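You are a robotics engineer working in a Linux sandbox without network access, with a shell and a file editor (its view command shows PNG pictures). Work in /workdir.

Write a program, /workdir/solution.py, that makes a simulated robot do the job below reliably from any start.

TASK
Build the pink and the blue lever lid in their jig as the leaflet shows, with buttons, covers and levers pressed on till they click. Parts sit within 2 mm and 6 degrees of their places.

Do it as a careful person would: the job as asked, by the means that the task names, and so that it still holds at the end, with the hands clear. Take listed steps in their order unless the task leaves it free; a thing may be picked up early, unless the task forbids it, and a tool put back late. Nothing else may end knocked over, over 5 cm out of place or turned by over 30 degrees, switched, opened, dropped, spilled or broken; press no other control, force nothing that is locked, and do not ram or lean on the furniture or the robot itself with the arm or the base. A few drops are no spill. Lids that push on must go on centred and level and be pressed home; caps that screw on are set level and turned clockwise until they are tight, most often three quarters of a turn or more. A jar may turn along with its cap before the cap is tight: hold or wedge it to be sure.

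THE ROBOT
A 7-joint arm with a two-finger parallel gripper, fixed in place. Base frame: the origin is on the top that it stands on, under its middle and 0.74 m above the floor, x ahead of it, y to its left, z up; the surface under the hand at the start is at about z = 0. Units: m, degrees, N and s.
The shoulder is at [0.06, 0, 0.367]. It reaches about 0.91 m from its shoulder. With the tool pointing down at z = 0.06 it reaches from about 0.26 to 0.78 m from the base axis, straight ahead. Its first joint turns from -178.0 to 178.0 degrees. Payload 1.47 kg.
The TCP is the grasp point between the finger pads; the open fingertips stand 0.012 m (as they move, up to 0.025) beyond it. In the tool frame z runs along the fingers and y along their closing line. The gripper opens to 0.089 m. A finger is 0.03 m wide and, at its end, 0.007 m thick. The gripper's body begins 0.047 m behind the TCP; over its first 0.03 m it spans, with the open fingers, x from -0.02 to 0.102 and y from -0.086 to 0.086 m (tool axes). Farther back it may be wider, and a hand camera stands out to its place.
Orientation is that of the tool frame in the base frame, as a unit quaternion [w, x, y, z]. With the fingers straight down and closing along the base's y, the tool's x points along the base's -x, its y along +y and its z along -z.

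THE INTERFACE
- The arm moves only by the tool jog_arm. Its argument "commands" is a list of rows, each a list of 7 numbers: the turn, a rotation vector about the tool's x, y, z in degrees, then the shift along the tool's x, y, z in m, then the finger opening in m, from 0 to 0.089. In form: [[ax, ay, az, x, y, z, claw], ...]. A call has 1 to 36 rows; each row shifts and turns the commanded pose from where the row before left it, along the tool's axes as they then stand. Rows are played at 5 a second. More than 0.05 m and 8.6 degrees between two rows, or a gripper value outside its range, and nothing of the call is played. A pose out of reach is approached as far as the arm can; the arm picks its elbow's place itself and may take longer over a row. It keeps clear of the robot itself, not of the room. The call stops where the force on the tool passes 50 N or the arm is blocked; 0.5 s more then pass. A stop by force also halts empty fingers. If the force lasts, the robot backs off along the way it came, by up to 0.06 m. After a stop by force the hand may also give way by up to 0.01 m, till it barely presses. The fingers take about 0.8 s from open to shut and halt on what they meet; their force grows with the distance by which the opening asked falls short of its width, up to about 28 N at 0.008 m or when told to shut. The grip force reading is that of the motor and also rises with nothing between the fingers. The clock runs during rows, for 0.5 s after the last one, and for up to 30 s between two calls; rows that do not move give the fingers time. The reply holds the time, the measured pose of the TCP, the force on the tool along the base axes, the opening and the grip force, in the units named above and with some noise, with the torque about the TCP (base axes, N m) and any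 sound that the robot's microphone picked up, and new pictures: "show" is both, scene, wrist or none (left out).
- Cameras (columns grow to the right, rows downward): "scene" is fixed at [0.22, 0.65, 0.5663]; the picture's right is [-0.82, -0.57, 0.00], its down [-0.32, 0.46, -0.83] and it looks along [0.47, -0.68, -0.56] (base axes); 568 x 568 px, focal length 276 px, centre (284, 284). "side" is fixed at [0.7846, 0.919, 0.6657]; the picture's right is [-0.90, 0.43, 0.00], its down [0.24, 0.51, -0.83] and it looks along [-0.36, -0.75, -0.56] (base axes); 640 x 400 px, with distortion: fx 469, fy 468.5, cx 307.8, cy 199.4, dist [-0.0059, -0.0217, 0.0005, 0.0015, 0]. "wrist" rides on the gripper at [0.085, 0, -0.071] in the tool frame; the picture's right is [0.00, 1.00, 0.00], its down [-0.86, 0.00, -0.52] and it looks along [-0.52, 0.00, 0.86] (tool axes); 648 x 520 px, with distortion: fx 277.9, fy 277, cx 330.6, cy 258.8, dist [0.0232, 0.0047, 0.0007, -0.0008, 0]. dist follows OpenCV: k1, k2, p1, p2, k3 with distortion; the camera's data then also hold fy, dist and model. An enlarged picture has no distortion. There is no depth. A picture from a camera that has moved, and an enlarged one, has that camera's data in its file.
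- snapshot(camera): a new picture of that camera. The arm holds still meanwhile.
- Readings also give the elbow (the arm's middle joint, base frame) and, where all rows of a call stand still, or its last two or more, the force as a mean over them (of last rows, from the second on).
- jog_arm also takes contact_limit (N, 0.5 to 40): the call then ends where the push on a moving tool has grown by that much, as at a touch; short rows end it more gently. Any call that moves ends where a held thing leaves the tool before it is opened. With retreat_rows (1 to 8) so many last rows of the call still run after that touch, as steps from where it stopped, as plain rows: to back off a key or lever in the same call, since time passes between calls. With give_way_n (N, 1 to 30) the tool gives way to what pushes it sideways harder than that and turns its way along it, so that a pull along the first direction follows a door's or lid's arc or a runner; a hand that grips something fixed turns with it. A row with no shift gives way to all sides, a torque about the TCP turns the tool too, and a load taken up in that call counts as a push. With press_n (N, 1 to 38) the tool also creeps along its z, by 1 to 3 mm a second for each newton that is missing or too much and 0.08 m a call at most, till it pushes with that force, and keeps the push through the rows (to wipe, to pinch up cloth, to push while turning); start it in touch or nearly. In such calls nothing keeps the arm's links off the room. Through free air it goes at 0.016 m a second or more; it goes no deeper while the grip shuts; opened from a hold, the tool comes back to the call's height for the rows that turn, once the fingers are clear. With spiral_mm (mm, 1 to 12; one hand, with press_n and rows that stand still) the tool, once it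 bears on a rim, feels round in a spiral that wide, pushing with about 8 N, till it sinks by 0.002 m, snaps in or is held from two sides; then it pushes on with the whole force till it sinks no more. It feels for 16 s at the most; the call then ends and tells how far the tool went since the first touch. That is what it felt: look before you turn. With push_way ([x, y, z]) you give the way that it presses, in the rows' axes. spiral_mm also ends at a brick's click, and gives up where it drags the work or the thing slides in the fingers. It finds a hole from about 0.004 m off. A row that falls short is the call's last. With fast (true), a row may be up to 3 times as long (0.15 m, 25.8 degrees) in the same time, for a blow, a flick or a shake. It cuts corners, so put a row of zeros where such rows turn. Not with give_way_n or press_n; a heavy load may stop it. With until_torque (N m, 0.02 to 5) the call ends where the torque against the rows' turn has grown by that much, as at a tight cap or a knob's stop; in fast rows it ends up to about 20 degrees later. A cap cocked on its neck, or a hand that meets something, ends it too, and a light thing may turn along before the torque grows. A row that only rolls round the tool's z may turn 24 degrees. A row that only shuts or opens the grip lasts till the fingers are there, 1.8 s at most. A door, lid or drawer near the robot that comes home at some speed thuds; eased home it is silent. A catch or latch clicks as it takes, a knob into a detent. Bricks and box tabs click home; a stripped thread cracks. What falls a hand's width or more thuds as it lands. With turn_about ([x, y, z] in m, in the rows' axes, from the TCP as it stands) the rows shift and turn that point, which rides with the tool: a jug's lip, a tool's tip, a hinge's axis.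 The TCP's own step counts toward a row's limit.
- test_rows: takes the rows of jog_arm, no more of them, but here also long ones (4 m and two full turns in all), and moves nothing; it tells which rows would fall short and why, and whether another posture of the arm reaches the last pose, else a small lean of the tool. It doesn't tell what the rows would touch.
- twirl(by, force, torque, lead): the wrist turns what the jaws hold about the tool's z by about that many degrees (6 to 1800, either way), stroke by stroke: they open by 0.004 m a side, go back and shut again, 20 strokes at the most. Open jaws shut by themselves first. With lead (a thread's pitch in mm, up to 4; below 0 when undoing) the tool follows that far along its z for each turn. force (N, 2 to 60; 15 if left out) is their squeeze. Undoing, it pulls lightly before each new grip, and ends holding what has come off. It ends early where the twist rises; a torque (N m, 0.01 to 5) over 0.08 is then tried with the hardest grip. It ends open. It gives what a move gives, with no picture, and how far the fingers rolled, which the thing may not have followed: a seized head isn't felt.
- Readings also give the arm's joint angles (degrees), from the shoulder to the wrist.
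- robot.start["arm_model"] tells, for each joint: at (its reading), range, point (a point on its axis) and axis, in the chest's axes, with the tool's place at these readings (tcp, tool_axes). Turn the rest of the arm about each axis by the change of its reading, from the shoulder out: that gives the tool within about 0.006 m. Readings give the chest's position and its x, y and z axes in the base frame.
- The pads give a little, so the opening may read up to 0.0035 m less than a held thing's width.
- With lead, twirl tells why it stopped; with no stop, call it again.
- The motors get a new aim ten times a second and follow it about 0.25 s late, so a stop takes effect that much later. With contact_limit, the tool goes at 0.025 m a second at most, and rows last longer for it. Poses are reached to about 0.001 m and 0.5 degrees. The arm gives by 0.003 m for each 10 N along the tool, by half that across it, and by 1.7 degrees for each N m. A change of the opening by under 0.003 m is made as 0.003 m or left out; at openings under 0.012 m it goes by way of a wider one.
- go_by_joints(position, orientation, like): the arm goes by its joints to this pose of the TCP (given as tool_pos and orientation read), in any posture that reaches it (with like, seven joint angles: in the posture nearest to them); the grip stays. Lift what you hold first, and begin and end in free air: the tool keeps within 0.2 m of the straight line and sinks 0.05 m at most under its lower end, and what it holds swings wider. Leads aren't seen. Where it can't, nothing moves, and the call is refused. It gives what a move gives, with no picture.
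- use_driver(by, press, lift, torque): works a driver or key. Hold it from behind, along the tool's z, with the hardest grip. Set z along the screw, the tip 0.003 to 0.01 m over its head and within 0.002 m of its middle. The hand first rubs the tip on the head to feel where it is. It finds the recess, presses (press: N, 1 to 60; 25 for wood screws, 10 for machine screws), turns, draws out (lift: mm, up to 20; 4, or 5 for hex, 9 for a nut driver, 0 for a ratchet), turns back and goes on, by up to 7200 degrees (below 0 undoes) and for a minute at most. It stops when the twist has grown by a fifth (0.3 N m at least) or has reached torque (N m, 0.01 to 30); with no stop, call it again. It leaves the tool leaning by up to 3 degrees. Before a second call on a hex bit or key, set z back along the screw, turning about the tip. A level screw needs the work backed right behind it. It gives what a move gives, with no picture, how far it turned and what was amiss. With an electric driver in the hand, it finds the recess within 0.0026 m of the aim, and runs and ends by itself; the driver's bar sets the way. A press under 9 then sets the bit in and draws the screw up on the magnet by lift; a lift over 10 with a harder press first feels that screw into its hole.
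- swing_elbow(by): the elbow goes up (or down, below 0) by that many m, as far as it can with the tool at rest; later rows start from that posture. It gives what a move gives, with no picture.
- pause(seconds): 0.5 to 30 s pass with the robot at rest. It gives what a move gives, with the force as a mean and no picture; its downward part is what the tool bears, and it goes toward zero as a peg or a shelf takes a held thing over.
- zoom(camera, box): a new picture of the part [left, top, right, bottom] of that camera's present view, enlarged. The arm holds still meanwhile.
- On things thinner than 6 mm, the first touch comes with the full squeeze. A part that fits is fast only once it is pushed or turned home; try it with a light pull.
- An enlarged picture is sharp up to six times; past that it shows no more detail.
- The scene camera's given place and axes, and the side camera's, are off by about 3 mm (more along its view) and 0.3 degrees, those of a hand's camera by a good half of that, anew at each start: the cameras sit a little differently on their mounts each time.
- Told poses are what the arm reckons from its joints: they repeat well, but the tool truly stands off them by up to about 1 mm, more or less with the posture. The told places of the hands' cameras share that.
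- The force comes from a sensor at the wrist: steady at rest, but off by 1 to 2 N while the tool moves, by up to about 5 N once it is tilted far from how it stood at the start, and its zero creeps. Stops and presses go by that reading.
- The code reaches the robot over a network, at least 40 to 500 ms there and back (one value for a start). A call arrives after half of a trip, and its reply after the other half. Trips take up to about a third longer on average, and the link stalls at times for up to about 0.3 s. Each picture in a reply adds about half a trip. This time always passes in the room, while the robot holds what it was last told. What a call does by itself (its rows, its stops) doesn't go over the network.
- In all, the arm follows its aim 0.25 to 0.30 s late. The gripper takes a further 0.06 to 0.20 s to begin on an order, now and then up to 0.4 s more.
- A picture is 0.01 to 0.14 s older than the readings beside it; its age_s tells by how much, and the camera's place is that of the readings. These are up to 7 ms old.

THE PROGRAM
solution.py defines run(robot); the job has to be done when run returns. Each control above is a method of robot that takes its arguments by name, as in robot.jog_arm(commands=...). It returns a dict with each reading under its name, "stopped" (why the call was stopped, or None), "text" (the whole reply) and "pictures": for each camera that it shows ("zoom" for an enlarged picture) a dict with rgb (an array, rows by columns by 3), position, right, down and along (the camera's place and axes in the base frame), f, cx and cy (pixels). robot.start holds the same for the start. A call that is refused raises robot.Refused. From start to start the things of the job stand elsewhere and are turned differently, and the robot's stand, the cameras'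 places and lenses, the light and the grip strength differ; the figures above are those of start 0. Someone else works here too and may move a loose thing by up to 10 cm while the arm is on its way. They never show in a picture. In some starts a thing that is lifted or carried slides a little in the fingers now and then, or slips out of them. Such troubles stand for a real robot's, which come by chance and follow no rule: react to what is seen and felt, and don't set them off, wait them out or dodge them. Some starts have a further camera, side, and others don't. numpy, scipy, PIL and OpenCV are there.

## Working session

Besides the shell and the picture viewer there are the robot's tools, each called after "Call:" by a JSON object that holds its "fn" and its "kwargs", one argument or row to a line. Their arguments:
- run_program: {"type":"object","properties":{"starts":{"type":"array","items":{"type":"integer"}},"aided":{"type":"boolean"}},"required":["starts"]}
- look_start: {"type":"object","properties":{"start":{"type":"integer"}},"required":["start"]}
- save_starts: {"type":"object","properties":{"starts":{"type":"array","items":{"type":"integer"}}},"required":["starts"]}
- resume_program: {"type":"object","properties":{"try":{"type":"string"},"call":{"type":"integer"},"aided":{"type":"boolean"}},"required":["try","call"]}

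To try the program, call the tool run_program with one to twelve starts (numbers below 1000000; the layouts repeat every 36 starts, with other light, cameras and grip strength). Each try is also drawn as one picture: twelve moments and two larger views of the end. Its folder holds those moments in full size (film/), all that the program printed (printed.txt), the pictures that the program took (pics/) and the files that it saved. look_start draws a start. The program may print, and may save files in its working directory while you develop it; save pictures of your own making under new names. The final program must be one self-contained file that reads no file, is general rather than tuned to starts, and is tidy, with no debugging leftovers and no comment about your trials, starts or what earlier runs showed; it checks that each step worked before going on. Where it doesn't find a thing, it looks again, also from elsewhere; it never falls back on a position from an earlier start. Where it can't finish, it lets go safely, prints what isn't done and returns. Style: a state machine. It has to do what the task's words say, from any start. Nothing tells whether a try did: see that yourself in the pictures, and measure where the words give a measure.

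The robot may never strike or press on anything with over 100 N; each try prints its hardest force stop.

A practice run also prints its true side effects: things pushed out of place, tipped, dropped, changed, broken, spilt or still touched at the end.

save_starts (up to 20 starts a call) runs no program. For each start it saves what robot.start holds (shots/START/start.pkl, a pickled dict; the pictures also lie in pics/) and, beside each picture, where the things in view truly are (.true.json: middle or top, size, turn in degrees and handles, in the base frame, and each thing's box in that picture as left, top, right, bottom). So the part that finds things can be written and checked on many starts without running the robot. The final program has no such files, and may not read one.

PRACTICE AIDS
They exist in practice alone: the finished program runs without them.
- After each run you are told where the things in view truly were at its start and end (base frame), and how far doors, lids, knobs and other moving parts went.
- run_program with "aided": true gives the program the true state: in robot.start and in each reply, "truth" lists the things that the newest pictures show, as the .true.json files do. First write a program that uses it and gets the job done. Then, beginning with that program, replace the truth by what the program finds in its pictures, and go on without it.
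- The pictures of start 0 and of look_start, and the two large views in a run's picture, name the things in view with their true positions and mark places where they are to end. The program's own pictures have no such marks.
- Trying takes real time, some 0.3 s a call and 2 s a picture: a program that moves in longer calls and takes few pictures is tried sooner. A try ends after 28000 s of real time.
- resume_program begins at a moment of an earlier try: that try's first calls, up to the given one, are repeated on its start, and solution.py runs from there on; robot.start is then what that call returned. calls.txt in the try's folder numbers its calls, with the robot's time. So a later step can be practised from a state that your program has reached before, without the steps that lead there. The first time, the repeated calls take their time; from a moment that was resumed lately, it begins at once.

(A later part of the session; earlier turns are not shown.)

```bash
cd /workdir/dev; cat src/a_geometry.py src/b_things.py src/c_vision.py
```

```text
"""Builds the pink and the blue lever lid in their jig.

Lengths are in millimetres and angles in degrees; poses are 4 x 4 matrices.
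The program finds leaflet, jig and parts by fitting their shapes to pictures,
and works through the leaflet's steps with the state machine in class Job.
"""
from collections import namedtuple
from dataclasses import dataclass, field, replace
from functools import cached_property, lru_cache
from itertools import islice, product

import cv2
import numpy as np
from scipy.spatial.transform import Rotation

# ---------------------------------------------------------------- geometry

X, Y, Z = np.eye(3)
SAME = np.eye(4)
inverse = np.linalg.inv
norm = np.linalg.norm


def frame(at=(0, 0, 0), turn=(0, 0, 0)):
    """The pose at a place, turned by a rotation vector."""
    pose = np.eye(4)
    pose[:3, :3] = cv2.Rodrigues(np.radians(np.array(turn, float)))[0]
    pose[:3, 3] = at
    return pose


def turned(axis, angle):
    return frame(turn=axis * angle)


def moved(pose, points):
    """The points, given in the axes of the pose, in the axes that the pose is given in."""
    return np.asarray(points) @ pose[:3, :3].T + pose[:3, 3]


def place_of(pose):
    return pose[..., :3, 3]


def turn_of(pose):
    return Rotation.from_matrix(pose[..., :3, :3]).as_rotvec(degrees=True)


def heading_of(vector):
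    return np.degrees(np.arctan2(vector[..., 1], vector[..., 0]))


def tilt_of(pose):
    return np.degrees(np.arccos(np.clip(pose[2, 2], -1, 1)))


def wrapped(angle):
    return (angle + 180) % 360 - 180


def unit(vectors):
    return vectors / np.maximum(norm(vectors, axis=-1, keepdims=True), 1e-9)


def swing(start, end):
    """The shortest turn that takes one direction to another, as a rotation vector."""
    axis = np.cross(start, end)
    return unit(axis) * np.degrees(np.arctan2(norm(axis), np.dot(start, end)))


def compass(angles):
    """Level unit vectors with these headings."""
    angles = np.radians(angles)
    return np.stack([np.cos(angles), np.sin(angles), np.zeros_like(angles)], -1)


def spaced(start, end, step):
    """Evenly spaced points between two ends, without the ends."""
    start, end = np.array(start, float), np.array(end, float)
    count = max(1, round(norm(end - start) / step))
    return start + np.outer((np.arange(count) + 0.5) / count, end - start)


def strokes(pairs, step):
    """Rows of (point, tangent) along straight lines."""
    rows = [np.empty((0, 6))]
    for start, end in pairs:
        points = spaced(start, end, step)
        rows.append(np.c_[points, np.tile(unit(np.subtract(end, start)), (len(points), 1))])
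    return np.vstack(rows)


# ------------------------------------------------------------------ shapes

class Round:
    """A cylinder, or with another radius at its top a cone, about an upright axis."""

    def __init__(self, radius, bottom, top, top_radius=None, x=0, cut=False):
        self.radii = (radius, top_radius or radius)
        self.heights = (bottom, top)
        self.axis = X * x
        self.cut = cut
        rim = compass(np.arange(0, 360, 15))
        self.corners = np.vstack([self.axis + rim * r + Z * z for r, z in zip(self.radii, self.heights)])

    def distance(self, points):
        z = points[..., 2]
        wall = np.hypot(points[..., 0] - self.axis[0], points[..., 1]) - np.interp(z, self.heights, self.radii)
        return np.maximum(wall, np.maximum(self.heights[0] - z, z - self.heights[1]))

    def edges(self, step):
        rows = []
        for radius, z in zip(self.radii, self.heights):
            angles = np.linspace(0, 360, max(16, round(2 * np.pi * radius / step)), endpoint=False)
            rows.append(np.c_[self.axis + compass(angles) * radius + Z * z, compass(angles + 90)])
        return np.vstack(rows)

    def limbs(self, eye, step):
        """The two lines along which the wall turns away from the eye."""
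        toward = eye - self.axis
        if self.cut or self.radii[0] != self.radii[1] or norm(toward[:2]) <= self.radii[0]:
            return strokes([], step)
        aside = np.degrees(np.arccos(self.radii[0] / norm(toward[:2])))
        feet = self.axis + compass(heading_of(toward) + np.array([aside, -aside])) * self.radii[0]
        return strokes([(foot + Z * self.heights[0], foot + Z * self.heights[1]) for foot in feet], step)


class Prism:
    """A convex anticlockwise outline between two heights, all of it set in a pose."""

    def __init__(self, outline, bottom, top, pose=SAME, cut=False):
        flat = np.c_[outline, np.zeros(len(outline))]
        self.corners = moved(pose, np.vstack([flat + Z * bottom, flat + Z * top]))
        outward = np.vstack([unit(np.cross(np.roll(flat, -1, 0) - flat, Z)), -Z, Z])
        self.normals = outward @ pose[:3, :3].T
        self.offsets = (self.corners @ self.normals.T).max(0)
        self.cut = cut

    def distance(self, points):
        return (points @ self.normals.T - self.offsets).max(-1)

    def edges(self, step):
        low, high = np.split(self.corners, 2)
        return strokes([*zip(low, np.roll(low, 1, 0)), *zip(high, np.roll(high, 1, 0)), *zip(low, high)], step)

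    def limbs(self, eye, step):
        return strokes([], step)


def box(x, y, z, cut=False):
    x, y = sorted(x), sorted(y)
    return Prism([(x[0], y[0]), (x[1], y[0]), (x[1], y[1]), (x[0], y[1])], *z, cut=cut)


class Shape:
    """Pieces that are added or cut away in their order, and marks: further lines to be seen."""

    def __init__(self, pieces, step=1.5, marks=None):
        self.pieces, self.step = pieces, step
        self.marks = strokes([], step) if marks is None else marks
        self.solids = [piece.corners for piece in pieces if not piece.cut]
        self.corners = np.vstack(self.solids)
        self.bounds = box(*zip(self.corners.min(0), self.corners.max(0)))
        self.middle = self.bounds.corners.mean(0)
        self.radius = norm(self.corners - self.middle, axis=1).max()

    def distance(self, points):
        """About how far the points are outside the shape; below zero inside."""
        result = np.full(points.shape[:-1], np.inf)
        for piece in self.pieces:
            distance = piece.distance(points)
            result = np.maximum(result, -distance) if piece.cut else np.minimum(result, distance)
        return result

    def filled(self, lines):
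        """The share of a small ring round each line's point that lies in the material."""
        first = unit(np.cross(lines[:, 3:], [0.31, 0.53, 0.79]))
        second = np.cross(lines[:, 3:], first)
        ring = 0.2 * compass(np.arange(0, 360, 12))
        points = lines[:, None, :3] + ring[:, :1] * first[:, None] + ring[:, 1:2] * second[:, None]
        return (self.distance(points) < 0).mean(1)

    @cached_property
    def edges(self):
        lines = np.vstack([piece.edges(self.step) for piece in self.pieces])
        lines = lines[np.unique(lines[:, :3].round(2) + 0.0, axis=0, return_index=True)[1]]
        share = self.filled(lines)
        creased = (abs(share - 0.5) > 0.08) & (abs(share - 0.5) < 0.45)
        return np.vstack([lines[creased], self.marks])

    def lines(self, eye):
        limbs = np.vstack([piece.limbs(eye, self.step) for piece in self.pieces])
        return np.vstack([self.edges, limbs[abs(self.filled(limbs) - 0.5) < 0.1]])

    def hides(self, points, eye):
        """Which of the points the shape hides from the eye (all in the shape's axes)."""
        rays = unit(eye - points)
        nearest = ((self.middle - points) * rays).sum(1)
        travelled = np.maximum(nearest - self.radius, 0.6)
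        hidden = np.zeros(len(points), bool)
        active = np.flatnonzero(norm(points + rays * nearest[:, None] - self.middle, axis=1) < self.radius)
        while len(active):
            distance = self.distance(points[active] + rays[active] * travelled[active, None])
            hidden[active] = distance < -0.12
            travelled[active] += np.maximum(distance, 0.5)
            active = active[~hidden[active] & (travelled[active] < nearest[active] + self.radius)]
        return hidden


def label_marks(x):
    corners = [(x - 25, 39, 12.2), (x + 25, 39, 12.2), (x + 25, 53, 12.2), (x - 25, 53, 12.2)]
    return strokes(zip(corners, np.roll(corners, 1, 0)), 3)


def nest_pieces(x):
    return [Round(36, 11, 26, x=x), Round(26.2, 20, 60, x=x, cut=True), Round(26.2, 24.5, 26, 27.7, x=x, cut=True),
            Round(18.2, 12, 60, x=x, cut=True), Round(18.2, 19, 20, 19.2, x=x, cut=True)]


JIG = Shape([box((-99, 99), (-44, 54), (0, 12)), box((-123, 123), (-12, 12), (0, 4)),
             *nest_pieces(55), *nest_pieces(-55)], 3, np.vstack([label_marks(55), label_marks(-55)]))

VALVE = Shape([Round(17.5, 0, 3.3), Round(3.5, 3.3, 45), Round(3.5, 45, 46, 2.5)])
SEAL = Shape([Round(17, 0, 3), Round(7, 3, 11), Round(3.9, 0, 11, cut=True)])
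STOPPER = Shape([Round(24, 0, 3.5, 25.5), Round(25.5, 3.5, 23), Round(25.5, 23, 24, 24.5),
                 Round(22.4, 13.3, 60, cut=True), Round(14, 0, 1.8, 13.6, cut=True),
                 Round(13.6, 1.8, 11.7, 3.9, cut=True), Round(3.9, 0, 13.3, cut=True)], 2)
BUTTON = Shape([Round(7, 0, 10), Round(7, 10, 11, 2), Round(3.7, 0, 8, cut=True), Round(4.4, 0, 0.7, 3.7, cut=True)], 1,
               Round(7, 7.75, 8.05).edges(1.5))
COVER = Shape([Round(30, 0, 26.8), Prism([(14.4, -7.6), (29, -7.6), (33.9, 0), (29, 7.6), (14.4, 7.6)], 18, 26.8),
               Round(30, 0, 18), box((-29, 14.4), (-7.6, 7.6), (18, 26.8), cut=True),
               box((-31, -28), (-7.6, 7.6), (18, 28), cut=True), Round(9, 14, 18, cut=True),
               Round(22.4, 0, 14, cut=True), Round(26.7, 0, 4.6, 26, cut=True)], 2)
SLOT_ENDS = Shape([box((-40, 40), (-7, 7), (17, 28)), box((-12, 12), (-8, 8), (16, 29), cut=True)])
LEVER = Shape([box((-12.5, 33), (-7, 7), (0.4, 3.6)), box((29.2, 33), (-7, 7), (-5, 0.4)),
               Prism([(-12.5, -8.9), (-12.5, 8.9), (-28.4, 8.9), (-31.5, 7.6), (-32.8, 4.5), (-32.8, -4.5),
                      (-31.5, -7.6), (-28.4, -8.9)], 0.7, 8.5)])
SPRING = Shape([Round(5.8, 0, 15.7), Round(4.7, 0, 15.7, cut=True)], 0.8)
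TURNS = np.linspace(0, 6, 150)
COIL = 5.1 * compass(360 * TURNS) + np.outer(np.interp(TURNS, (0, 1, 5, 6), (0.4, 1.65, 14.55, 15.8)), Z)
REST = Shape([box((-24.7, 24.7), (-15.5, 15.5), (0, 4)), box((-24.7, 24.7), (-4.7, 4.7), (4, 17.5))], 2)
LEAFLET = Shape([Prism([(-56, 264), (92, 0), (95, 0), (-54, 266)], -210, 210, frame(turn=np.full(3, 120 / np.sqrt(3)))),
                 box((-210, 210), (-97, 93), (0, 2))], 10)
WALLS = Shape([box((-900, 900), (-300, -105), (0, 1200)), box((-900, -650), (-105, 1200), (0, 1200)),
               box((650, 900), (-105, 1200), (0, 1200))])
BENCH = box((-620, 620), (-85, 660), (-10, 10))
MID_BENCH = box((-540, 540), (-20, 560), (-10, 10))
TABLE = Shape([box((-1500, 1500), (-1500, 1500), (-100, 0))])
POLE = Shape([Round(32, 100, 1000)], 10)
STAND = Shape([box((-138, 139), (-131, 217), (69, 103)), Round(110, 0, 69), Round(63, 103, 290, x=60),
               Round(100, 290, 440, x=60)], 10)


@dataclass(eq=False)
class Kind:
    """A kind of thing: its colours, and the turns from upright in which it can lie on the bench."""
    name: str
    shape: Shape
    colours: tuple
    lies: tuple = ((0, 0, 0),)
    is_round: bool = True

    @property
    def rolls(self):
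        return self.is_round and any(0 < lie[1] < 180 for lie in self.lies)


KINDS = {kind.name: kind for kind in (
    Kind("valve", VALVE, ("pale",), ((0, 0, 0), (0, 108, 0))),
    Kind("seal", SEAL, ("orange",), ((0, 0, 0), (0, 90, 0), (0, 180, 0))),
    Kind("stopper", STOPPER, ("pink", "blue"), ((0, 0, 0), (0, 90, 0), (0, 180, 0))),
    Kind("spring", SPRING, ("wire",), ((0, 0, 0), (0, 90, 0))),
    Kind("button", BUTTON, ("red",), ((0, 0, 0), (0, 90, 0), (0, 180, 0))),
    Kind("cover", COVER, ("pink", "blue"), ((0, 0, 0), (0, -90, 0), (0, 180, 0)), False),
    Kind("lever", LEVER, ("pale",), ((0, -5, 0), (90, 0, 0), (-90, 0, 0), (179.7, 0, -10)), False),
    Kind("rest", REST, ("black",), is_round=False))}
JIG_KIND = Kind("jig", JIG, ("grey",), is_round=False)


@dataclass(eq=False)
class Thing:
    """Something in the room. The margin is the distance to keep from it, the weight how well it was seen.

    Its rivals are other ways to lie that fit the picture nearly as well.
    """
    name: str
    shape: Shape
    pose: np.ndarray
    margin: float = 1.5
    colour: str = ""
    weight: float = 0
    examined: bool = False
    tints: list = field(default_factory=list)
    rivals: list = field(default_factory=list)

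    @property
    def middle(self):
        return moved(self.pose, self.shape.middle)

    @property
    def corners(self):
        return moved(self.pose, self.shape.corners)

    def stands_over(self, point):
        footprint = cv2.convexHull(np.float32(self.corners[:, :2]))
        return cv2.pointPolygonTest(footprint, (float(point[0]), float(point[1])), True) > -3

    def overlaps(self, other):
        """Whether two sightings cannot both be true; a part may well lie on a rest."""
        alike = (self.name == "rest") == (other.name == "rest")
        return alike and (self.stands_over(other.middle) or other.stands_over(self.middle))


def fingertip(gap):
    """How far the fingertips stand beyond the TCP at this opening."""
    return 12 + 55 * (np.sqrt(1 - (0.6448 - (89 - gap) / 110) ** 2) - 0.7644)


def hand_boxes(gap):
    """The hand as ranges of x, y and z in the tool's axes: first the two blades, then the rest."""
    half, tip = gap / 2, fingertip(gap)
    fingers = [((-x, x), sorted((side * (half + inner), side * (half + outer))), (tip - back, tip - front))
               for x, inner, outer, front, back in ((15, 0, 7, 0, 42), (9, 7, 12.5, 14, 42), (15, 3, 17, 42, 56),
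                                                    (17, 3, 32, 55, 72))
               for side in (1, -1)]
    reach = 50 + 0.41 * gap
    return fingers + [((-21, 21), (-reach, reach), (-80, -47)), ((-38, 38), (-55, 55), (-150, -80)),
                      ((62, 104), (-22, 22), (-102, -52)), ((38, 80), (-15, 15), (-150, -95)),
                      ((-78, -38), (-28, 28), (-155, -85))]


@lru_cache(None)
def hand_shape(gap):
    return Shape([box(*ranges) for ranges in hand_boxes(gap)[:9]], 5)


@lru_cache(None)
def hand_balls(gap):
    """Rows of (x, y, z, radius) that cover the hand's surface."""
    rows = []
    for number, ranges in enumerate(hand_boxes(gap)):
        step, radius = (5, 0) if number < 4 else (9, 1.5) if number < 8 else (18, 4)
        grid = np.array(list(product(*(np.linspace(a, b, int(np.ceil((b - a) / step)) + 1) for a, b in ranges))))
        skin = grid[box(*ranges).distance(grid) > -0.01]
        rows.append(np.c_[skin, np.full(len(skin), radius)])
    return np.vstack(rows)
# ---------------------------------------------------------------- pictures

CUBE = np.array(list(product((-1, 1), repeat=3)))


def painted(outlines, size):
    mask = np.zeros(tuple(size[::-1]), np.uint8)
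    for outline in outlines:
        cv2.fillConvexPoly(mask, np.int32(outline.clip(-6e4, 6e4) * 8), 1, shift=3)
    return mask


def disc(radius):
    return cv2.getStructuringElement(cv2.MORPH_ELLIPSE, (2 * round(min(radius, 20)) + 1,) * 2)


class View:
    """A picture, freed of distortion, with its camera's pose and the screens that hide parts of it."""

    def __init__(self, picture, pose=None, screens=()):
        self.rgb = np.ascontiguousarray(picture["rgb"], np.uint8)
        self.size = np.array(self.rgb.shape[1::-1])
        self.focal = picture["f"]
        self.centre = np.array([picture["cx"], picture["cy"]]) - 0.5
        if "dist" in picture:
            ideal = np.array([[self.focal, 0, self.centre[0]], [0, self.focal, self.centre[1]], [0, 0, 1]])
            lens = ideal * np.diag([0, picture["fy"] / self.focal - 1, 0]) + ideal
            self.rgb = cv2.undistort(self.rgb, lens, np.array(picture["dist"]), None, ideal)
        if pose is None:
            axes = np.column_stack([picture["right"], picture["down"], picture["along"]])
            pose = frame(np.array(picture["position"]) * 1000, Rotation.from_matrix(axes).as_rotvec(degrees=True))
        self.pose = pose
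        self.screens = list(screens)

    @property
    def eye(self):
        return place_of(self.pose)

    def project(self, points):
        local = (np.asarray(points) - self.eye) @ self.pose[:3, :3]
        return self.centre + self.focal * local[..., :2] / np.maximum(local[..., 2:], 1)

    def on_level(self, pixels, height):
        """Where the rays through the pixels meet a level plane."""
        flat = (np.asarray(pixels) - self.centre) / self.focal
        rays = np.concatenate([flat, np.ones_like(flat[..., :1])], -1) @ self.pose[:3, :3].T
        return self.eye + rays * (height - self.eye[2]) / np.minimum(rays[..., 2:], -0.05)

    def scale(self, points):
        """Pixels to the millimetre at the points."""
        return self.focal / np.maximum((np.asarray(points) - self.eye) @ self.pose[:3, 2], 1)

    @property
    def bench_scale(self):
        return self.scale(self.on_level(self.size / 2, 0))

    def frames(self, points):
        pixels = self.project(points)
        return ((pixels > 3) & (pixels < self.size - 4)).all(-1)

    def shows(self, points, screens=()):
        """Which points lie in the picture and behind none of the screens."""
        shown = self.frames(points)
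        for screen in [*self.screens, *screens]:
            back = inverse(screen.pose)
            shown[shown] = ~screen.shape.hides(moved(back, points[shown]), moved(back, self.eye))
        return shown

    @cached_property
    def slopes(self):
        """The colours' slopes along the rows and along the columns, in units of the picture's grain."""
        smooth = cv2.GaussianBlur(self.rgb.astype(np.float32), (0, 0), 1.0)
        across, down = (cv2.Sobel(smooth, -1, *order, scale=1 / 8) for order in ((1, 0), (0, 1)))
        grain = 1.0 + 1.5 * np.median(norm(across[::4, ::4], axis=-1))
        return across / grain, down / grain

    @cached_property
    def tones(self):
        """Each pixel's redness, brightness and blueness, as logarithms."""
        red, green, blue = np.log(cv2.GaussianBlur(self.rgb.astype(np.float32), (0, 0), 1) + 10).transpose(2, 0, 1)
        return np.dstack([red - green, green, blue - green])

    @cached_property
    def contrasts(self):
        """How each pixel's tones differ from those of the green bench top round it."""
        red, _, blue = self.tones.transpose(2, 0, 1)
        green = (red < -0.22) & (red + blue < -0.18)
        usual = np.median(blue[green]) if green.any() else 0
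        top = cv2.erode(np.uint8(green & (cv2.blur(blue, (5, 5)) < usual + 0.05)), np.ones((7, 7)))
        sums = cv2.resize(np.dstack([self.tones, np.ones_like(red)]) * top[..., None], None, fx=0.125, fy=0.125,
                          interpolation=cv2.INTER_AREA)
        near, far = (cv2.GaussianBlur(sums, (0, 0), reach) for reach in (2.5, 12))
        sums = near + 0.01 * far + 1e-5 * sums.mean((0, 1))
        return self.tones - cv2.resize(sums[..., :3] / (sums[..., 3:] + 1e-12), tuple(self.size))

    @cached_property
    def covered(self):
        """How surely each pixel shows something on the bench top, from 0 to 1; slits and bores count as covered."""
        red, bright, blue = self.contrasts.transpose(2, 0, 1)
        strangeness = np.maximum(red + 0.8 * blue.clip(0) + 0.3 * (bright - 0.15).clip(0), 2.4 * cv2.blur(blue, (3, 3)))
        covered = np.clip(strangeness / 0.16 - 0.5, 0, 1)
        covered = cv2.morphologyEx(covered, cv2.MORPH_CLOSE, disc(1.2 * self.bench_scale))
        _, labels, stats, _ = cv2.connectedComponentsWithStats(np.uint8(covered < 0.7))
        return np.maximum(covered, ((stats[:, 4] < 90 * self.bench_scale ** 2)[labels]) & (labels > 0))

    @cached_property
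    def stencil(self):
        """A view that shows no other edges than those against the bench top."""
        cx, cy = self.centre + 0.5
        picture = {"rgb": np.dstack([60 * self.covered] * 3), "f": self.focal, "cx": cx, "cy": cy}
        return View(picture, self.pose, self.screens)

    @cached_property
    def colours(self):
        """For each colour's name the pixels that may have it. Glare turns any colour white."""
        red, _, blue = self.tones.transpose(2, 0, 1)
        bright = self.contrasts[..., 1]
        plain = (red > -0.13) & (red < 0.18) & (abs(blue) < 0.18)
        glare = 0.7 * (plain & (bright > 0.5))
        brush = disc(2 * self.bench_scale)
        glints = cv2.dilate(cv2.morphologyEx(bright, cv2.MORPH_TOPHAT, brush), brush)
        return {"pale": plain * np.clip(1 + 2 * bright, 0, 1), "black": plain * np.clip(-8 * bright, 0, 1),
                "grey": 1.0 * (red < 0.18), "wire": (red < 0.18) * np.clip(8 * glints - 0.6, 0, 1),
                "orange": 1.0 * ((red > 0.2) & (blue < -0.15)),
                "red": np.maximum((red > 0.35) & (blue > -0.22), 0.5 * (red > 0.12)),
                "pink": np.maximum((red > 0.1) & (red < 0.75) & (blue > -0.15), glare),
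                "blue": np.maximum((red < -0.03) & (blue - red > 0.12), glare)}

    def outlines(self, shape, pose, grow=0):
        """Convex polygons that make up the silhouette of the shape, grown by so much."""
        steps = grow * CUBE if grow else np.zeros((1, 3))
        solids = [self.ahead(moved(pose, solid[:, None] + steps).reshape(-1, 3)) for solid in shape.solids]
        return [cv2.convexHull(np.float32(self.project(corners)))[:, 0] for corners in solids if len(corners)]

    def ahead(self, corners):
        """The corners of as much of a convex solid as lies ahead of the camera."""
        depths = (corners - self.eye) @ self.pose[:3, 2] - 25
        front = depths > 0
        shares = depths[front, None] / (depths[front, None] - depths[~front])
        cuts = corners[front, None] + shares[..., None] * (corners[~front] - corners[front, None])
        return np.vstack([corners[front], cuts.reshape(-1, 3)])

    def silhouette(self, things, grow=0):
        """The pixels that the things cover, each grown by so many times its margin."""
        return painted([outline for thing in things for outline in
                        self.outlines(thing.shape, thing.pose, grow * thing.margin)], self.size) > 0

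    def edges_near(self, pixels, normals, reach):
        """Offsets and weights of the four clearest edges that cross each pixel's normal within reach."""
        steps = np.arange(-np.ceil(reach) - 1, np.ceil(reach) + 1.1, 0.7)
        spots = (pixels[:, None] + normals[:, None] * steps[:, None]).astype(np.float32)
        across, down = (cv2.remap(slope, spots, None, cv2.INTER_LINEAR) for slope in self.slopes)
        nx, ny = normals.astype(np.float32).T[:, :, None, None]
        strength = norm(across * nx + down * ny, axis=-1)
        aligned = np.maximum(strength - 1.2 * norm(down * nx - across * ny, axis=-1), 0)[:, 1:-1]
        before, here, after = strength[:, :-2], strength[:, 1:-1], strength[:, 2:]
        weights = ((here > before) & (here >= after)) * aligned ** 2 / (aligned ** 2 + 1 + 2 * aligned)
        offsets = steps[1:-1] + 0.35 * (before - after) / np.minimum(before - 2 * here + after, -1e-6)
        best = np.argsort(-weights, axis=1)[:, :4]
        return np.take_along_axis(offsets, best, 1).clip(-999, 999), np.take_along_axis(weights, best, 1)


Fit = namedtuple("Fit", "pose support seen")


def sight_lines(view, shape, pose, screens):
    """The shape's visible edge points and, for each, the normal in the picture."""
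    lines = shape.lines(moved(inverse(pose), view.eye))
    points, tangents = moved(pose, lines[:, :3]), lines[:, 3:] @ pose[:3, :3].T
    along = view.project(points + 0.1 * tangents) - view.project(points)
    keep = view.shows(points, [Thing("", shape, pose), *screens]) & (norm(along, axis=1) > 0.03 * view.scale(points))
    return points[keep], unit(along[keep]) @ [[0, 1], [-1, 0]]


def fit(shape, pose, views, spread, screens=(), axes=SAME, pivot=None, mount_spread=(0,) * 6):
    """Moves a shape till its edges lie on those in the views.

    The spread says how far off the pose may be: three shifts along the axes, and three turns about
    them through the pivot. With a mount_spread the views' common camera mount is corrected as well.
    The support is the share of the visible edges that were found.
    """
    spreads = np.array([*spread, *mount_spread], float)
    free = spreads > 0
    pivot = shape.middle if pivot is None else pivot
    basis = axes[:3, :3]
    total = np.zeros(free.sum())
    random = np.random.default_rng(0)
    support = seen = 0
    for scatter, starts in ((1, 60), (0.4, 20), (0.1, 1), (0.03, 1)):
        origin = moved(pose, pivot)
        gathered = []
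        for view in views:
            points, normals = sight_lines(view, shape, pose, screens)
            if len(points) < 5:
                continue
            pixels, scale = view.project(points), view.scale(points)
            slant = -((pixels - view.centre) * normals).sum(1) / view.focal
            camera = view.pose[:3, :3]
            pull = np.c_[normals, slant] @ camera.T
            effect = np.c_[pull @ basis, np.radians(np.cross(points - origin, pull)) @ basis,
                           -pull @ camera, -np.radians(np.cross(points - view.eye, pull)) @ camera]
            effect = effect[:, free] * spreads[free]
            blur = max(0.2, 0.8 / np.median(scale))
            reach = 2.2 * scatter * np.percentile(norm(effect, axis=1), 90) + 4 * blur
            offsets, weights = view.edges_near(pixels, normals, reach * np.median(scale))
            gathered.append((effect, offsets / scale[:, None], weights, np.full(len(points), blur)))
        if not gathered:
            return Fit(pose, 0, 0)
        effect, offsets, weights, blur = (np.concatenate(column) for column in zip(*gathered))
        tries = scatter * random.normal(size=(starts, len(total))) * (np.arange(starts) > 0)[:, None]
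        step, support = settle(effect, offsets, weights, blur, tries, total, scatter)
        seen = len(effect) * shape.step
        total += step
        change = np.zeros(12)
        change[free] = step * spreads[free]
        pose = frame(origin + basis @ change[:3], basis @ change[3:6]) @ frame(-origin) @ pose
        for view in views:
            view.pose = view.pose @ frame(change[6:9], change[9:])
    return Fit(pose, support, seen)


def settle(effect, offsets, weights, blur, tries, total, scatter):
    """Lets each try slide onto the nearest edges; gives the best one and its support."""
    count = effect.shape[1]
    worth = min(0.25, 60 / len(effect))
    products = (effect[:, :, None] * effect[:, None]).reshape(len(effect), -1)
    wide = 0.4 * scatter * np.percentile(norm(effect, axis=1), 75)
    for share in (1, 0.7, 0.5, 0.3, 0.15, 0, 0, 0):
        width = blur + share * wide
        misses = offsets - (tries @ effect.T)[..., None]
        pulls = weights * np.exp(-0.5 * (misses / width[:, None]) ** 2)
        held = pulls.sum(-1)
        trust = worth * np.minimum(held, 1) / width ** 2
        miss = (pulls * misses).sum(-1) / (held + 1e-9)
        stiffness = (trust @ products).reshape(-1, count, count) + np.eye(count)
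        tries = tries + np.linalg.solve(stiffness, ((trust * miss) @ effect - total - tries)[..., None])[..., 0]
    found = pulls.max(-1)
    best = np.argmax(worth * found.sum(1) - 0.25 * ((total + tries) ** 2).sum(1))
    return tries[best], found[best].mean()
```

```bash
cd /workdir/dev; cat src/d_arm.py src/e_finding.py
```

```text
# --------------------------------------------------------------------- arm

PIVOT = 60 * X
SHOULDER = PIVOT + 367 * Z
WRIST = -247 * Z  # in the tool's axes
OPEN = 89


def polar(pose):
    """A hand pose as azimuth, radius, height, two leans and spin; at no spin the camera is outermost."""
    offset = place_of(pose) - PIVOT
    local = turned(Z, -heading_of(offset)) @ pose
    lean = swing(-Z, local[:3, 2])
    spin = heading_of((frame(turn=-lean) @ local)[:3, 0])
    return np.array([heading_of(offset), norm(offset[:2]), offset[2], lean[0], lean[1], spin])


def spin_of(pose):
    """The spin of a hand whose closing line is level."""
    return wrapped(heading_of(pose[:3, 1]) + 90 - heading_of(place_of(pose) - PIVOT))


def from_polar(azimuth, radius, height, roll, pitch, spin):
    return (frame(PIVOT + compass(azimuth) * radius + Z * height, Z * azimuth) @ frame(turn=(roll, pitch, 0))
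            @ turned(Z, spin) @ turned(X, 180))


def sweep(start, goal, step=36):
    """The poses of an arc round the robot, close enough together for rows of a move."""
    first, last = polar(start), polar(goal)
    change = last - first
    length = norm([np.radians(change[0]) * max(first[1], last[1]), change[1], change[2]])
    leaning = norm(change[3:5])
    angle = abs(change[0] + change[5]) + leaning + abs(change[0]) * np.radians(norm(last[3:5]) + leaning)
    count = int(max(1, np.ceil(length / step), np.ceil(angle / 8)))
    return [from_polar(*first + change * (k + 1) / count) for k in range(count)]


def line(start, goal, step=36):
    """The poses of a straight move."""
    change = inverse(start) @ goal
    shift, turn = place_of(change), turn_of(change)
    count = int(max(1, np.ceil(norm(shift) / step), np.ceil(norm(turn) / 8)))
    return [start @ frame(shift * (k + 1) / count, turn * (k + 1) / count) for k in range(count)]


def between(*stops):
    """The postures of straight moves by the joints from stop to stop."""
    return [joints for first, last in zip(stops, stops[1:])
            for joints in np.linspace(first, last, 2 + int((abs(last - first) * [4, 4, 3, 3, 2, 2, 1]).max() / 8))]


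def raised(pose, by):
    return frame(Z * by) @ pose


def backed(pose, by):
    return pose @ frame(-Z * by)


def agree(first, second, shift, turn):
    change = inverse(first) @ second
    return norm(place_of(change)) < shift and norm(turn_of(change)) < turn


class Chain:
    """The arm's joints, from the model that the robot gives of itself."""

    def __init__(self, start, tool):
        model, chest = start["arm_model"], np.array(start["chest axes"])
        self.zero, self.tool = np.array(model["at"]), tool
        self.low, self.high = np.array(model["range"]).T + [[6], [-6]]
        self.low[3], self.high[3] = 36, self.high[3] + 4  # the elbow may fold nearly shut, but not stretch out
        self.points = (np.array(model["point"]) @ chest + start["chest position"]) * 1000
        self.axes = unit(np.array(model["axis"]) @ chest)

    def forward(self, joints):
        """The tool's pose, and each joint's place and axis."""
        pose, points, axes = SAME, [], []
        for point, axis, angle in zip(self.points, self.axes, joints - self.zero):
            points.append(moved(pose, point))
            axes.append(pose[:3, :3] @ axis)
            step = turned(axis, angle)
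            step[:3, 3] = point - step[:3, :3] @ point
            pose = pose @ step
        return pose @ self.tool, np.array(points), np.array(axes)

    def solve(self, goal, joints, rounds, ease=np.ones(7), slack=0):
        """The posture near this one that reaches the goal within the joints' ranges, or None."""
        for _ in range(rounds):
            pose, points, axes = self.forward(joints)
            twist = cv2.Rodrigues(goal[:3, :3] @ pose[:3, :3].T)[0].ravel()
            error = np.r_[place_of(goal) - place_of(pose), 200 * twist]
            if norm(error) < 0.5:
                return joints if ((joints > self.low - slack) & (joints < self.high + slack)).all() else None
            effect = np.c_[np.cross(axes, place_of(pose) - points), 200 * axes].T * ease
            step = ease * np.degrees(effect.T @ np.linalg.solve(effect @ effect.T + 30 * np.eye(6), error))
            joints = joints + step / max(1, abs(step).max() / 20)
        return None

    def plain(self, goal):
        """The posture for a goal that keeps the elbow upright, or None."""
        azimuth, radius, *_, spin = polar(goal)
        guess = np.array([azimuth, radius / 10 - 15, 0, 200 - radius / 5, 0, radius / 12, -spin])
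        return self.solve(goal, guess, 25, np.array([1, 1, 0.3, 1, 1, 1, 1]))

    def follow(self, poses, joints):
        """The postures in which the arm would pass the poses, or None."""
        postures, slack = [], np.maximum(joints - self.high, self.low - joints).clip(0) + 1
        for pose in poses:
            joints = self.solve(pose, joints, 8, slack=slack)
            if joints is None:
                return None
            postures.append(joints)
        return postures

    def crossings(self, first, last):
        """Rows of postures that lead from one to another: straight by the joints, or with the hand kept to an arc."""
        yield np.linspace(first, last, 2 + int(abs(last - first)[0] / 70))
        arc = np.linspace(polar(self.forward(first)[0]), polar(self.forward(last)[0]), 5)
        stops = [self.solve(from_polar(*place), guess, 25) for place, guess in zip(arc, np.linspace(first, last, 5))]
        if all(stop is not None for stop in stops):
            yield stops

    def balls(self, joints):
        """Rows of (x, y, z, radius) that cover the arm from the upper arm to the wrist."""
        tool, points, axes = self.forward(joints)
        wrist = moved(tool, WRIST)
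        links = ((points[1], points[2], 60), (points[3], points[5], 66), (points[5], wrist, 58),
                 (wrist, moved(tool, -160 * Z), 48), (points[3] - 45 * axes[3], points[3] + 45 * axes[3], 58))
        return np.vstack([np.c_[np.linspace(a, b, 6), np.full(6, radius)] for a, b, radius in links])


class Arm:
    """The robot's controls in millimetres. The aim is the pose that the robot was last told."""

    def __init__(self, robot):
        self.robot = robot
        self.clicks = 0
        self.read(robot.start)
        self.aim, self.claw = self.pose, min(self.gap, OPEN)
        self.chain = Chain(robot.start, self.pose)

    def read(self, reply):
        turn = Rotation.from_quat(np.roll(reply["orientation"], -1)).as_rotvec(degrees=True)
        self.pose = frame(np.array(reply["tool_pos"]) * 1000, turn)
        self.joints = np.array(reply["joint angles"], float)
        self.gap = reply["finger_gap"] * 1000
        self.force = np.array(reply.get("mean force", reply["wrist_force"]), float)
        self.stopped = reply["stopped"]
        self.clicks += any(sound in str(reply.get("heard", "")) for sound in ("snap", "click"))
        trace(self, reply)  #dbg

    def play(self, poses, claw=None, **options):
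        """Goes through the poses; False if the robot stopped on the way."""
        self.claw = self.claw if claw is None else claw
        for first in range(0, len(poses), 36):
            path = [self.aim, *poses[first:first + 36]]
            steps = [inverse(a) @ b for a, b in zip(path, path[1:])]
            rows = [[*turn_of(step).tolist(), *(place_of(step) / 1000).tolist(), self.claw / 1000] for step in steps]
            self.read(self.robot.jog_arm(commands=rows, **options))
            self.aim = path[-1]
            if self.stopped:
                self.aim = self.pose.copy()
                if "contact_limit" in options:
                    way = unit(place_of(path[-1]) - place_of(path[0]))
                    self.aim = frame(way * (way @ (place_of(self.pose) - place_of(path[0])))) @ path[0]
                return False
        return True

    def go(self, goal, step=36, **options):
        """A straight move through free air, after which aim and pose have to agree."""
        arrived = self.play(line(self.aim, goal, step), **options)
        self.trim()
        return arrived

    def trim(self):
        """Draws the aim toward the pose, so that small errors in keeping track of it die away."""
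        error = inverse(self.aim) @ self.pose
        share = 1 if norm(place_of(error)) > 2.5 else 0.12
        self.aim = self.aim @ frame(share * place_of(error), share * turn_of(error))

    def feel(self, goal, limit, step=3):
        """A slow straight move, slowest toward its end, that stops at a touch; True if it touched."""
        poses = [self.aim, *line(self.aim, goal, step)]
        near = max(0, len(poses) - 1 - round(6 / step))
        return not self.play(poses[1:near + 1] + line(poses[near], goal, step / 2), contact_limit=limit)

    def centre(self, goal, within, point=(0, 0, 0)):
        """Overdrives the aim sideways, since the joints stick a little, till this point of the hand is at its goal."""
        for _ in range(4):
            error = (moved(goal, point) - moved(self.pose, point)) * (1, 1, 0)
            if norm(error) > within:
                self.play([frame(0.7 * error) @ self.aim])

    def rub(self, depth, radius):
        """Bears down and goes round a small circle, so that what is held slips off a rim."""
        low = raised(self.aim, -depth)
        self.play([low, *(frame(radius * way) @ low for way in compass(np.arange(0, 361, 45))), low])

    def grip(self, claw):
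        self.play([self.aim], claw)

    def rest(self):
        self.read(self.robot.pause(seconds=0.5))

    def take_posture(self, joints):
        """Goes straight by the joints; where the robot declines that, the hand takes the same way by rows."""
        goal = self.chain.forward(joints)[0]
        turn = np.roll(Rotation.from_matrix(goal[:3, :3]).as_quat(), 1)
        try:
            self.read(self.robot.go_by_joints(position=(place_of(goal) / 1000).tolist(), orientation=turn.tolist(),
                                              like=joints.tolist()))
        except self.robot.Refused:
            note('REFUSED', joints)  #dbg
            stops = [self.aim, *(self.chain.forward(posture)[0] for posture in between(self.joints, joints)[1:])]
            return self.play([pose for a, b in zip(stops, stops[1:]) for pose in line(a, b)])
        self.aim = self.pose if self.stopped else goal
        return not self.stopped
# ----------------------------------------------------------------- finding

def find_leaflet(views):
    """Tries every place and heading for a sheet that is brighter than what lies round it."""
    up = unit(np.array([0, -149, 266]))
    corners = [Y * 95 + X * x + up * s for x, s in ((-210, 0), (210, 0), (210, 305), (-210, 305))]
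    border = strokes(zip(corners, np.roll(corners, -1, 0)), 50)
    outward = 16 * np.cross(border[:, 3:], np.cross(X, up))
    grid = np.array(list(product(range(-300, 900, 20), range(-800, 800, 20), [0])))
    places = grid[abs(norm(grid - PIVOT, axis=1) - 580) < 280]
    headings = np.arange(0, 360, 5)
    scores = np.zeros((len(headings), len(places)))
    for view in views:
        bright = cv2.blur(cv2.morphologyEx(view.rgb.min(-1), cv2.MORPH_CLOSE, np.ones((3, 3))), (3, 3)) / np.float32(80)
        for row, heading in zip(scores, headings):
            facing = (view.eye - places) @ compass(heading + 90) > 0
            probes = places[facing, None] + moved(turned(Z, heading), border[:, :3] + [outward, -outward])[:, None]
            if facing.any():
                outer, inner = (cv2.remap(bright, view.project(side).astype(np.float32), None, cv2.INTER_LINEAR,
                                          borderValue=np.nan) for side in probes)
                row[facing] += np.nan_to_num(np.clip(inner - outer, -1, 1)).mean(1)
    row, column = np.unravel_index(scores.argmax(), scores.shape)
    away = (PIVOT - places[column]) @ compass(headings[row] + 90) < 0
    pose = frame(places[column], Z * (headings[row] + 180 * away))
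    return fit(LEAFLET, pose, views, (12, 12, 0, 0, 0, 3))


def lying(shape, turn, heading, place):
    """The pose in which the shape, turned so, lies on the bench with its middle over the place."""
    pose = turned(Z, heading) @ frame(turn=turn)
    return frame([*(place - moved(pose, shape.middle))[:2], -moved(pose, shape.corners)[:, 2].min()]) @ pose


def end_for_end(shape, pose):
    return pose @ frame(2 * shape.middle * Z, 180 * X)


Match = namedtuple("Match", "pose area share shown")


class Patch:
    """The part of a view round one spot that is not bench top, at about a pixel to the millimetre."""

    def __init__(self, view, spot, clear, size):
        self.view, self.bench = view, clear
        rows, columns = np.nonzero(spot)
        self.place = view.on_level(np.array([columns.mean(), rows.mean()]), 8)
        self.zoom = min(1, 1.3 / view.scale(self.place), 200 / size / view.scale(self.place))
        self.unit = self.zoom * view.scale(self.place)
        rim = size * view.scale(self.place)
        self.corner = np.array([columns.min(), rows.min()]) - rim
        self.size = np.int32((np.array([np.ptp(columns), np.ptp(rows)]) + 2 * rim) * self.zoom)
        self.clear, self.spot = self.cut(clear), self.cut(spot)
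        self.covered = self.cut(view.covered) * self.clear

    def cut(self, picture):
        shift = np.c_[np.eye(2), -self.corner] * self.zoom
        return cv2.warpAffine(cv2.blur(np.float32(picture), (round(1 / self.zoom),) * 2), shift, tuple(self.size))

    def evidence(self, colour):
        """Above zero where a pixel speaks for a thing of this colour, below where it speaks against one."""
        return self.covered * (1.2 * self.cut(self.view.colours[colour]) + 0.8) - self.clear

    def match(self, shape, pose, evidence, slide=True):
        """The pose slid to where its silhouette gathers most evidence."""
        outlines = [(outline - self.corner) * self.zoom for outline in self.view.outlines(shape, pose)]
        low, high = np.floor(np.vstack(outlines).min(0)), np.ceil(np.vstack(outlines).max(0))
        if (high - low >= self.size - 1).any():
            return Match(pose, 0, 0, 0)
        mask = np.float32(painted([outline - low for outline in outlines], np.int32(high - low + 1)))
        sums = cv2.matchTemplate(evidence, mask, cv2.TM_CCORR)
        if slide:
            sums *= cv2.matchTemplate(self.spot, mask, cv2.TM_CCORR) > 0.3 * min(mask.sum(), self.spot.sum())
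            x, y = cv2.minMaxLoc(sums)[3]
            middle = moved(pose, shape.middle)
            pixel = self.view.project(middle) + ((x, y) - low) / self.zoom
            pose = frame(self.view.on_level(pixel, middle[2]) - middle) @ pose
        else:
            x, y = np.int32(low.clip(0, np.array(sums.shape[::-1]) - 1))
        shown = (self.clear[y:y + mask.shape[0], x:x + mask.shape[1]] * mask).sum() / mask.sum()
        return Match(pose, sums[y, x] / self.unit ** 2, sums[y, x] / mask.sum() / max(shown, 0.5), shown)

    def guesses(self, kind):
        """For each way in which a kind can lie: its colour, the evidence for it and its matches, the best first."""
        colour = max(kind.colours, key=lambda name: (self.evidence(name) * self.spot).sum())
        evidence = self.evidence(colour)
        if (evidence.clip(0) * self.spot).sum() < 0.12 * (kind.shape.radius * self.unit) ** 2:
            return
        groups = []
        for turn in kind.lies:
            level = max(np.abs(turn)) in (0, 180)
            count = 1 if kind.is_round and level else 12 if kind.shape.radius < 12 else 36 if kind.name != "jig" else 72
            groups.append([self.match(kind.shape, lying(kind.shape, turn, heading, self.place), evidence)
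                           for heading in np.arange(count) * 360 / count])
        for matches in [sum(groups, [])] if kind.name == "spring" else groups:
            yield colour, evidence, sorted(matches, key=lambda match: -match.area)

    def refined(self, kind, match, evidence, screens):
        """A match's pose fitted to the picture's details, and the match for that pose."""
        if kind.name == "spring":
            fits = coil_fits(self.view, moved(match.pose, SPRING.middle), self.bench)
            return max(fits, key=lambda found: found.support), match
        level = kind.is_round and abs(match.pose[2, 2]) > 0.99
        turn, loose = 0 if level else 8 if kind.shape.radius < 100 else 3, kind.name == "lever"
        found = fit(kind.shape, match.pose, [self.view], (1.5, 1.5, 5 * loose, 2 * loose, 6 * loose, turn), screens,
                    axes=turned(Z, heading_of(match.pose[:3, 0])))
        return found, self.match(kind.shape, found.pose, evidence, slide=False)


def support_of(shape, pose, view, screens, blur, zone=None):
    """The share of the shape's visible edges, or of those in a zone, that the picture shows to within the blur."""
    points, normals = sight_lines(view, shape, pose, screens)
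    if zone:
        inside = zone.distance(moved(inverse(pose), points)) < 0
        points, normals = points[inside], normals[inside]
    if len(points) < 5:
        return 0
    scale = view.scale(points)
    offsets, weights = view.edges_near(view.project(points), normals, 3 * blur * np.median(scale))
    return (weights * np.exp(-0.5 * (offsets / scale[:, None] / blur) ** 2)).max(1).mean()


def pointed(cover, view):
    """A cover's pose, or that pose turned by half: whichever has pointer and open end where the view shows them."""
    poses = cover.pose, cover.pose @ turned(Z, 180)
    return max(poses, key=lambda pose: support_of(COVER, pose, view, (), 0.8, SLOT_ENDS))


def coil_fits(view, place, bench):
    """A fit for each way in which a spring can stand or lie near the place, with its likeness as the support."""
    scale = view.scale(place)
    zoom = min(1.5, 4 / scale)
    corner, fine = view.project(place) - 17 * scale, scale * zoom
    half = int(12.5 * fine)
    wire = np.float32(view.contrasts[..., 0] + 0.3 * view.contrasts[..., 1].clip(0)) * bench
    wire = cv2.GaussianBlur(wire, (0, 0), 0.4 / zoom)
    wire = cv2.warpAffine(wire, np.c_[np.eye(2), -corner] * zoom, (int(34 * fine),) * 2)
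    fits = []
    for (tilt, heading), roll in product([(0, 0), *product([90], range(0, 180, 5))], range(0, 360, 30)):
        pose = lying(SPRING, Y * tilt, heading, place) @ turned(Z, roll)
        middle = moved(pose, SPRING.middle)
        pixels = (view.project(moved(pose, COIL)) - view.project(middle)) * zoom + half
        drawn = cv2.polylines(np.zeros((2 * half, 2 * half), np.uint8), [np.int32(8 * pixels)], False, 255,
                              max(1, round(0.9 * fine)), cv2.LINE_AA, 3)
        drawn = cv2.GaussianBlur(np.float32(drawn), (0, 0), 0.2 * fine + 0.3)
        _, likeness, _, offset = cv2.minMaxLoc(cv2.matchTemplate(wire, drawn, cv2.TM_CCOEFF_NORMED))
        shift = view.on_level(corner + np.add(offset, half) / zoom, middle[2]) - middle
        fits.append(Fit(frame(shift) @ pose, likeness - 0.48 - 0.03 * (tilt > 0), 0))
    return fits


def explain(patch, kinds, screens):
    """The thing that accounts best for the patch, or None."""
    view, ranked = patch.view, [(0, None)]
    guesses = [(kind, *guess) for kind in kinds for guess in patch.guesses(kind)]
    most = max([1, *(matches[0].area for *_, matches in guesses if matches[0].share > 0.3)])
    for kind, colour, evidence, matches in guesses:
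        least, share = max(0.75 * most, 0.8 * matches[0].area, 1), 0.22 if kind.name == "spring" else 0.35
        matches = [match for match in matches if match.area > least and match.share > share - 0.05]
        matches.sort(key=lambda match: -support_of(kind.shape, match.pose, view, screens, 1.2))
        for match in matches[:1 if kind.is_round else 3]:
            found, match = patch.refined(kind, match, evidence, screens)
            if match.share > share and found.support > (0.3 if kind.name == "lever" else 0.15):
                weight = min(view.scale(patch.place), 4) * match.shown ** 3
                merit = match.area / most + found.support + 0.12 * (tilt_of(found.pose) < 40)
                ranked.append((merit, Thing(kind.name, kind.shape, found.pose, colour=colour, weight=weight)))
                ranked[-1][1].info = (round(match.area), round(float(match.share), 2), round(float(match.shown), 2), round(float(found.support), 2))  #dbg
    top, best = max(ranked, key=lambda pair: pair[0])
    for merit, thing in ranked[1:]:
        if thing.name == best.name and abs(tilt_of(thing.pose) - tilt_of(best.pose)) > 45 and merit > top - 0.3:
            best.rivals.append(thing.pose)
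    return best


def bench_pixels(view, screens, bench):
    """The pixels that look at the bench top past the screens, and not too flatly."""
    places = view.on_level(np.stack(np.meshgrid(*map(np.arange, view.size)), -1), 0)
    on_bench = BENCH.distance(moved(inverse(bench), places)) < 0
    steep = norm(places - view.eye, axis=-1) < 3 * view.eye[2]
    hidden = cv2.dilate(np.uint8(view.silhouette([*view.screens, *screens], 1.5)), disc(1.5 * view.bench_scale))
    return on_bench & steep & (hidden == 0)


def sightings(view, kinds, screens, clear):
    """The things of these kinds that lie in the clear pixels, and the places of doubtful spots."""
    scale = view.bench_scale
    left = cv2.morphologyEx(np.uint8((view.covered > 0.5) & clear), cv2.MORPH_CLOSE, disc(scale))
    radii = [kind.shape.radius for kind in kinds]
    things, doubts = [], []
    while True:
        left = cv2.morphologyEx(left, cv2.MORPH_OPEN, disc(1.3 * scale))
        count, labels, stats, _ = cv2.connectedComponentsWithStats(left)
        if count < 2 or stats[1:, 4].max() < (0.8 * min(radii) * scale) ** 2:
            return things, doubts
        spot = labels == 1 + stats[1:, 4].argmax()
        patch = Patch(view, spot, clear, 1.5 * max(radii))
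        thing = explain(patch, kinds, [*screens, *things])
        taken = view.silhouette([thing], 1) if thing else spot
        if not (taken & spot).any():
            thing, taken = None, spot
        if thing and view.frames(thing.corners).mean() > 0.9:
            things.append(thing)
        else:
            doubts.append(thing.middle if thing else patch.place)
        clear = clear & ~taken
        left[taken] = 0


def fit_held(part, view, hand, pivot):
    """Where a held part is: as it was taken, or else slid down between the fingers."""
    axes, turn = turned(Z, heading_of(hand[:3, 1]) - 90), 0.7 * (not KINDS[part.name].is_round)
    sag = 1 if np.ptp(part.shape.corners[:, 1]) > 40 else 0  # only a wide part's size tells its height well
    found = fit(part.shape, part.pose, [view], (0.4, 0.4, sag, 0.5, 2, turn), axes=axes, pivot=pivot)
    for drop in (3, 8, 13, 18):
        if found.support < 0.42:
            lower = raised(part.pose, -drop)
            slid = fit(part.shape, lower, [view], (0.4, 0.4, 2.5, 0.5, 5, turn), axes=axes, pivot=pivot)
            found = slid if slid.support > found.support + 0.07 else found
    return found


def fit_lie(part, views, screens):
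    """How a part lies: as it seemed to, like one of its rivals or end for end, whichever explains most edges."""
    poses = [part.pose, *part.rivals]
    poses += [end_for_end(part.shape, pose) for pose in poses if abs(tilt_of(pose) - 90) < 5]
    fits = [fit(part.shape, pose, views, (1.5, 1.5, 0, 0, 0, 8), screens) for pose in poses]
    note('  lies', *(f'{show(f.pose)} {f.support:.2f} {(f.support - 0.3) * f.seen:.0f};' for f in fits))  #dbg
    return max(fits, key=lambda found: (found.support - 0.3) * found.seen).pose


def fit_spring(spring, views, screens, bench):
    """How a spring stands or lies; in one view alone, the two can look much the same."""
    fits = [coil_fits(view, spring.middle, bench_pixels(view, screens, bench)) for view in views]
    note('  coil', *(f'{show(a.pose)} {a.support:.2f} {b.support:.2f};' for a, b in (max(list(zip(*fits))[k], key=lambda p: p[0].support + p[1].support) for k in (slice(12), slice(12, None)))))  #dbg
    return max(zip(*fits), key=lambda pair: pair[0].support + pair[1].support)[0].pose


def fit_lever(lever, views, screens):
    """How a lever lies: on any of its faces, flat on the bench or else propped up on something."""
    heading, ray = heading_of(lever.pose[:3, 0]), views[0].eye - lever.middle
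    ranked = []
    for turn, rise in product(KINDS["lever"].lies, (0, 6, 13)):
        height = moved(lying(LEVER, turn, 0, 0 * Z), LEVER.middle)[2] + rise
        pose = raised(lying(LEVER, turn, heading, lever.middle + ray / ray[2] * (height - lever.middle[2])), rise)
        spread = (3, 3, 3, 6, 8, 3) if rise else (3, 3, 0.4, 0.5, 0.5, 3)
        found = fit(LEVER, pose, views, spread, screens, axes=turned(Z, heading))
        sunk = max(0, -1.5 - moved(found.pose, LEVER.corners)[:, 2].min())
        ranked.append((found.support + 0.04 * (not rise) - 0.05 * sunk, found.pose))
    note('  stereo', *(f'{show(p)} {s:.2f};' for s, p in sorted(ranked, key=lambda pair: -pair[0])[:1]), np.round([100 * s for s, p in ranked]))  #dbg
    return max(ranked, key=lambda pair: pair[0])[1]


def label_contrast(jig, views):
    """By how much the label at the jig's +x is redder than the other one."""
    lines = [moved(jig, spaced((x - 23, 46, 12), (x + 23, 46, 12), 2)) for x in (55, -55)]
    pink, blue = (np.median([cv2.remap(view.tones[..., 0], np.float32([view.project(line)]), None, cv2.INTER_LINEAR)
                             for view in views]) for line in lines)
    return pink - blue


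def tint_of(view, thing):
    """How bright and creamy a pale thing looks against the bench."""
    _, bright, blue = np.median(view.contrasts[view.silhouette([thing])], 0)
    return bright - 10 * blue
```

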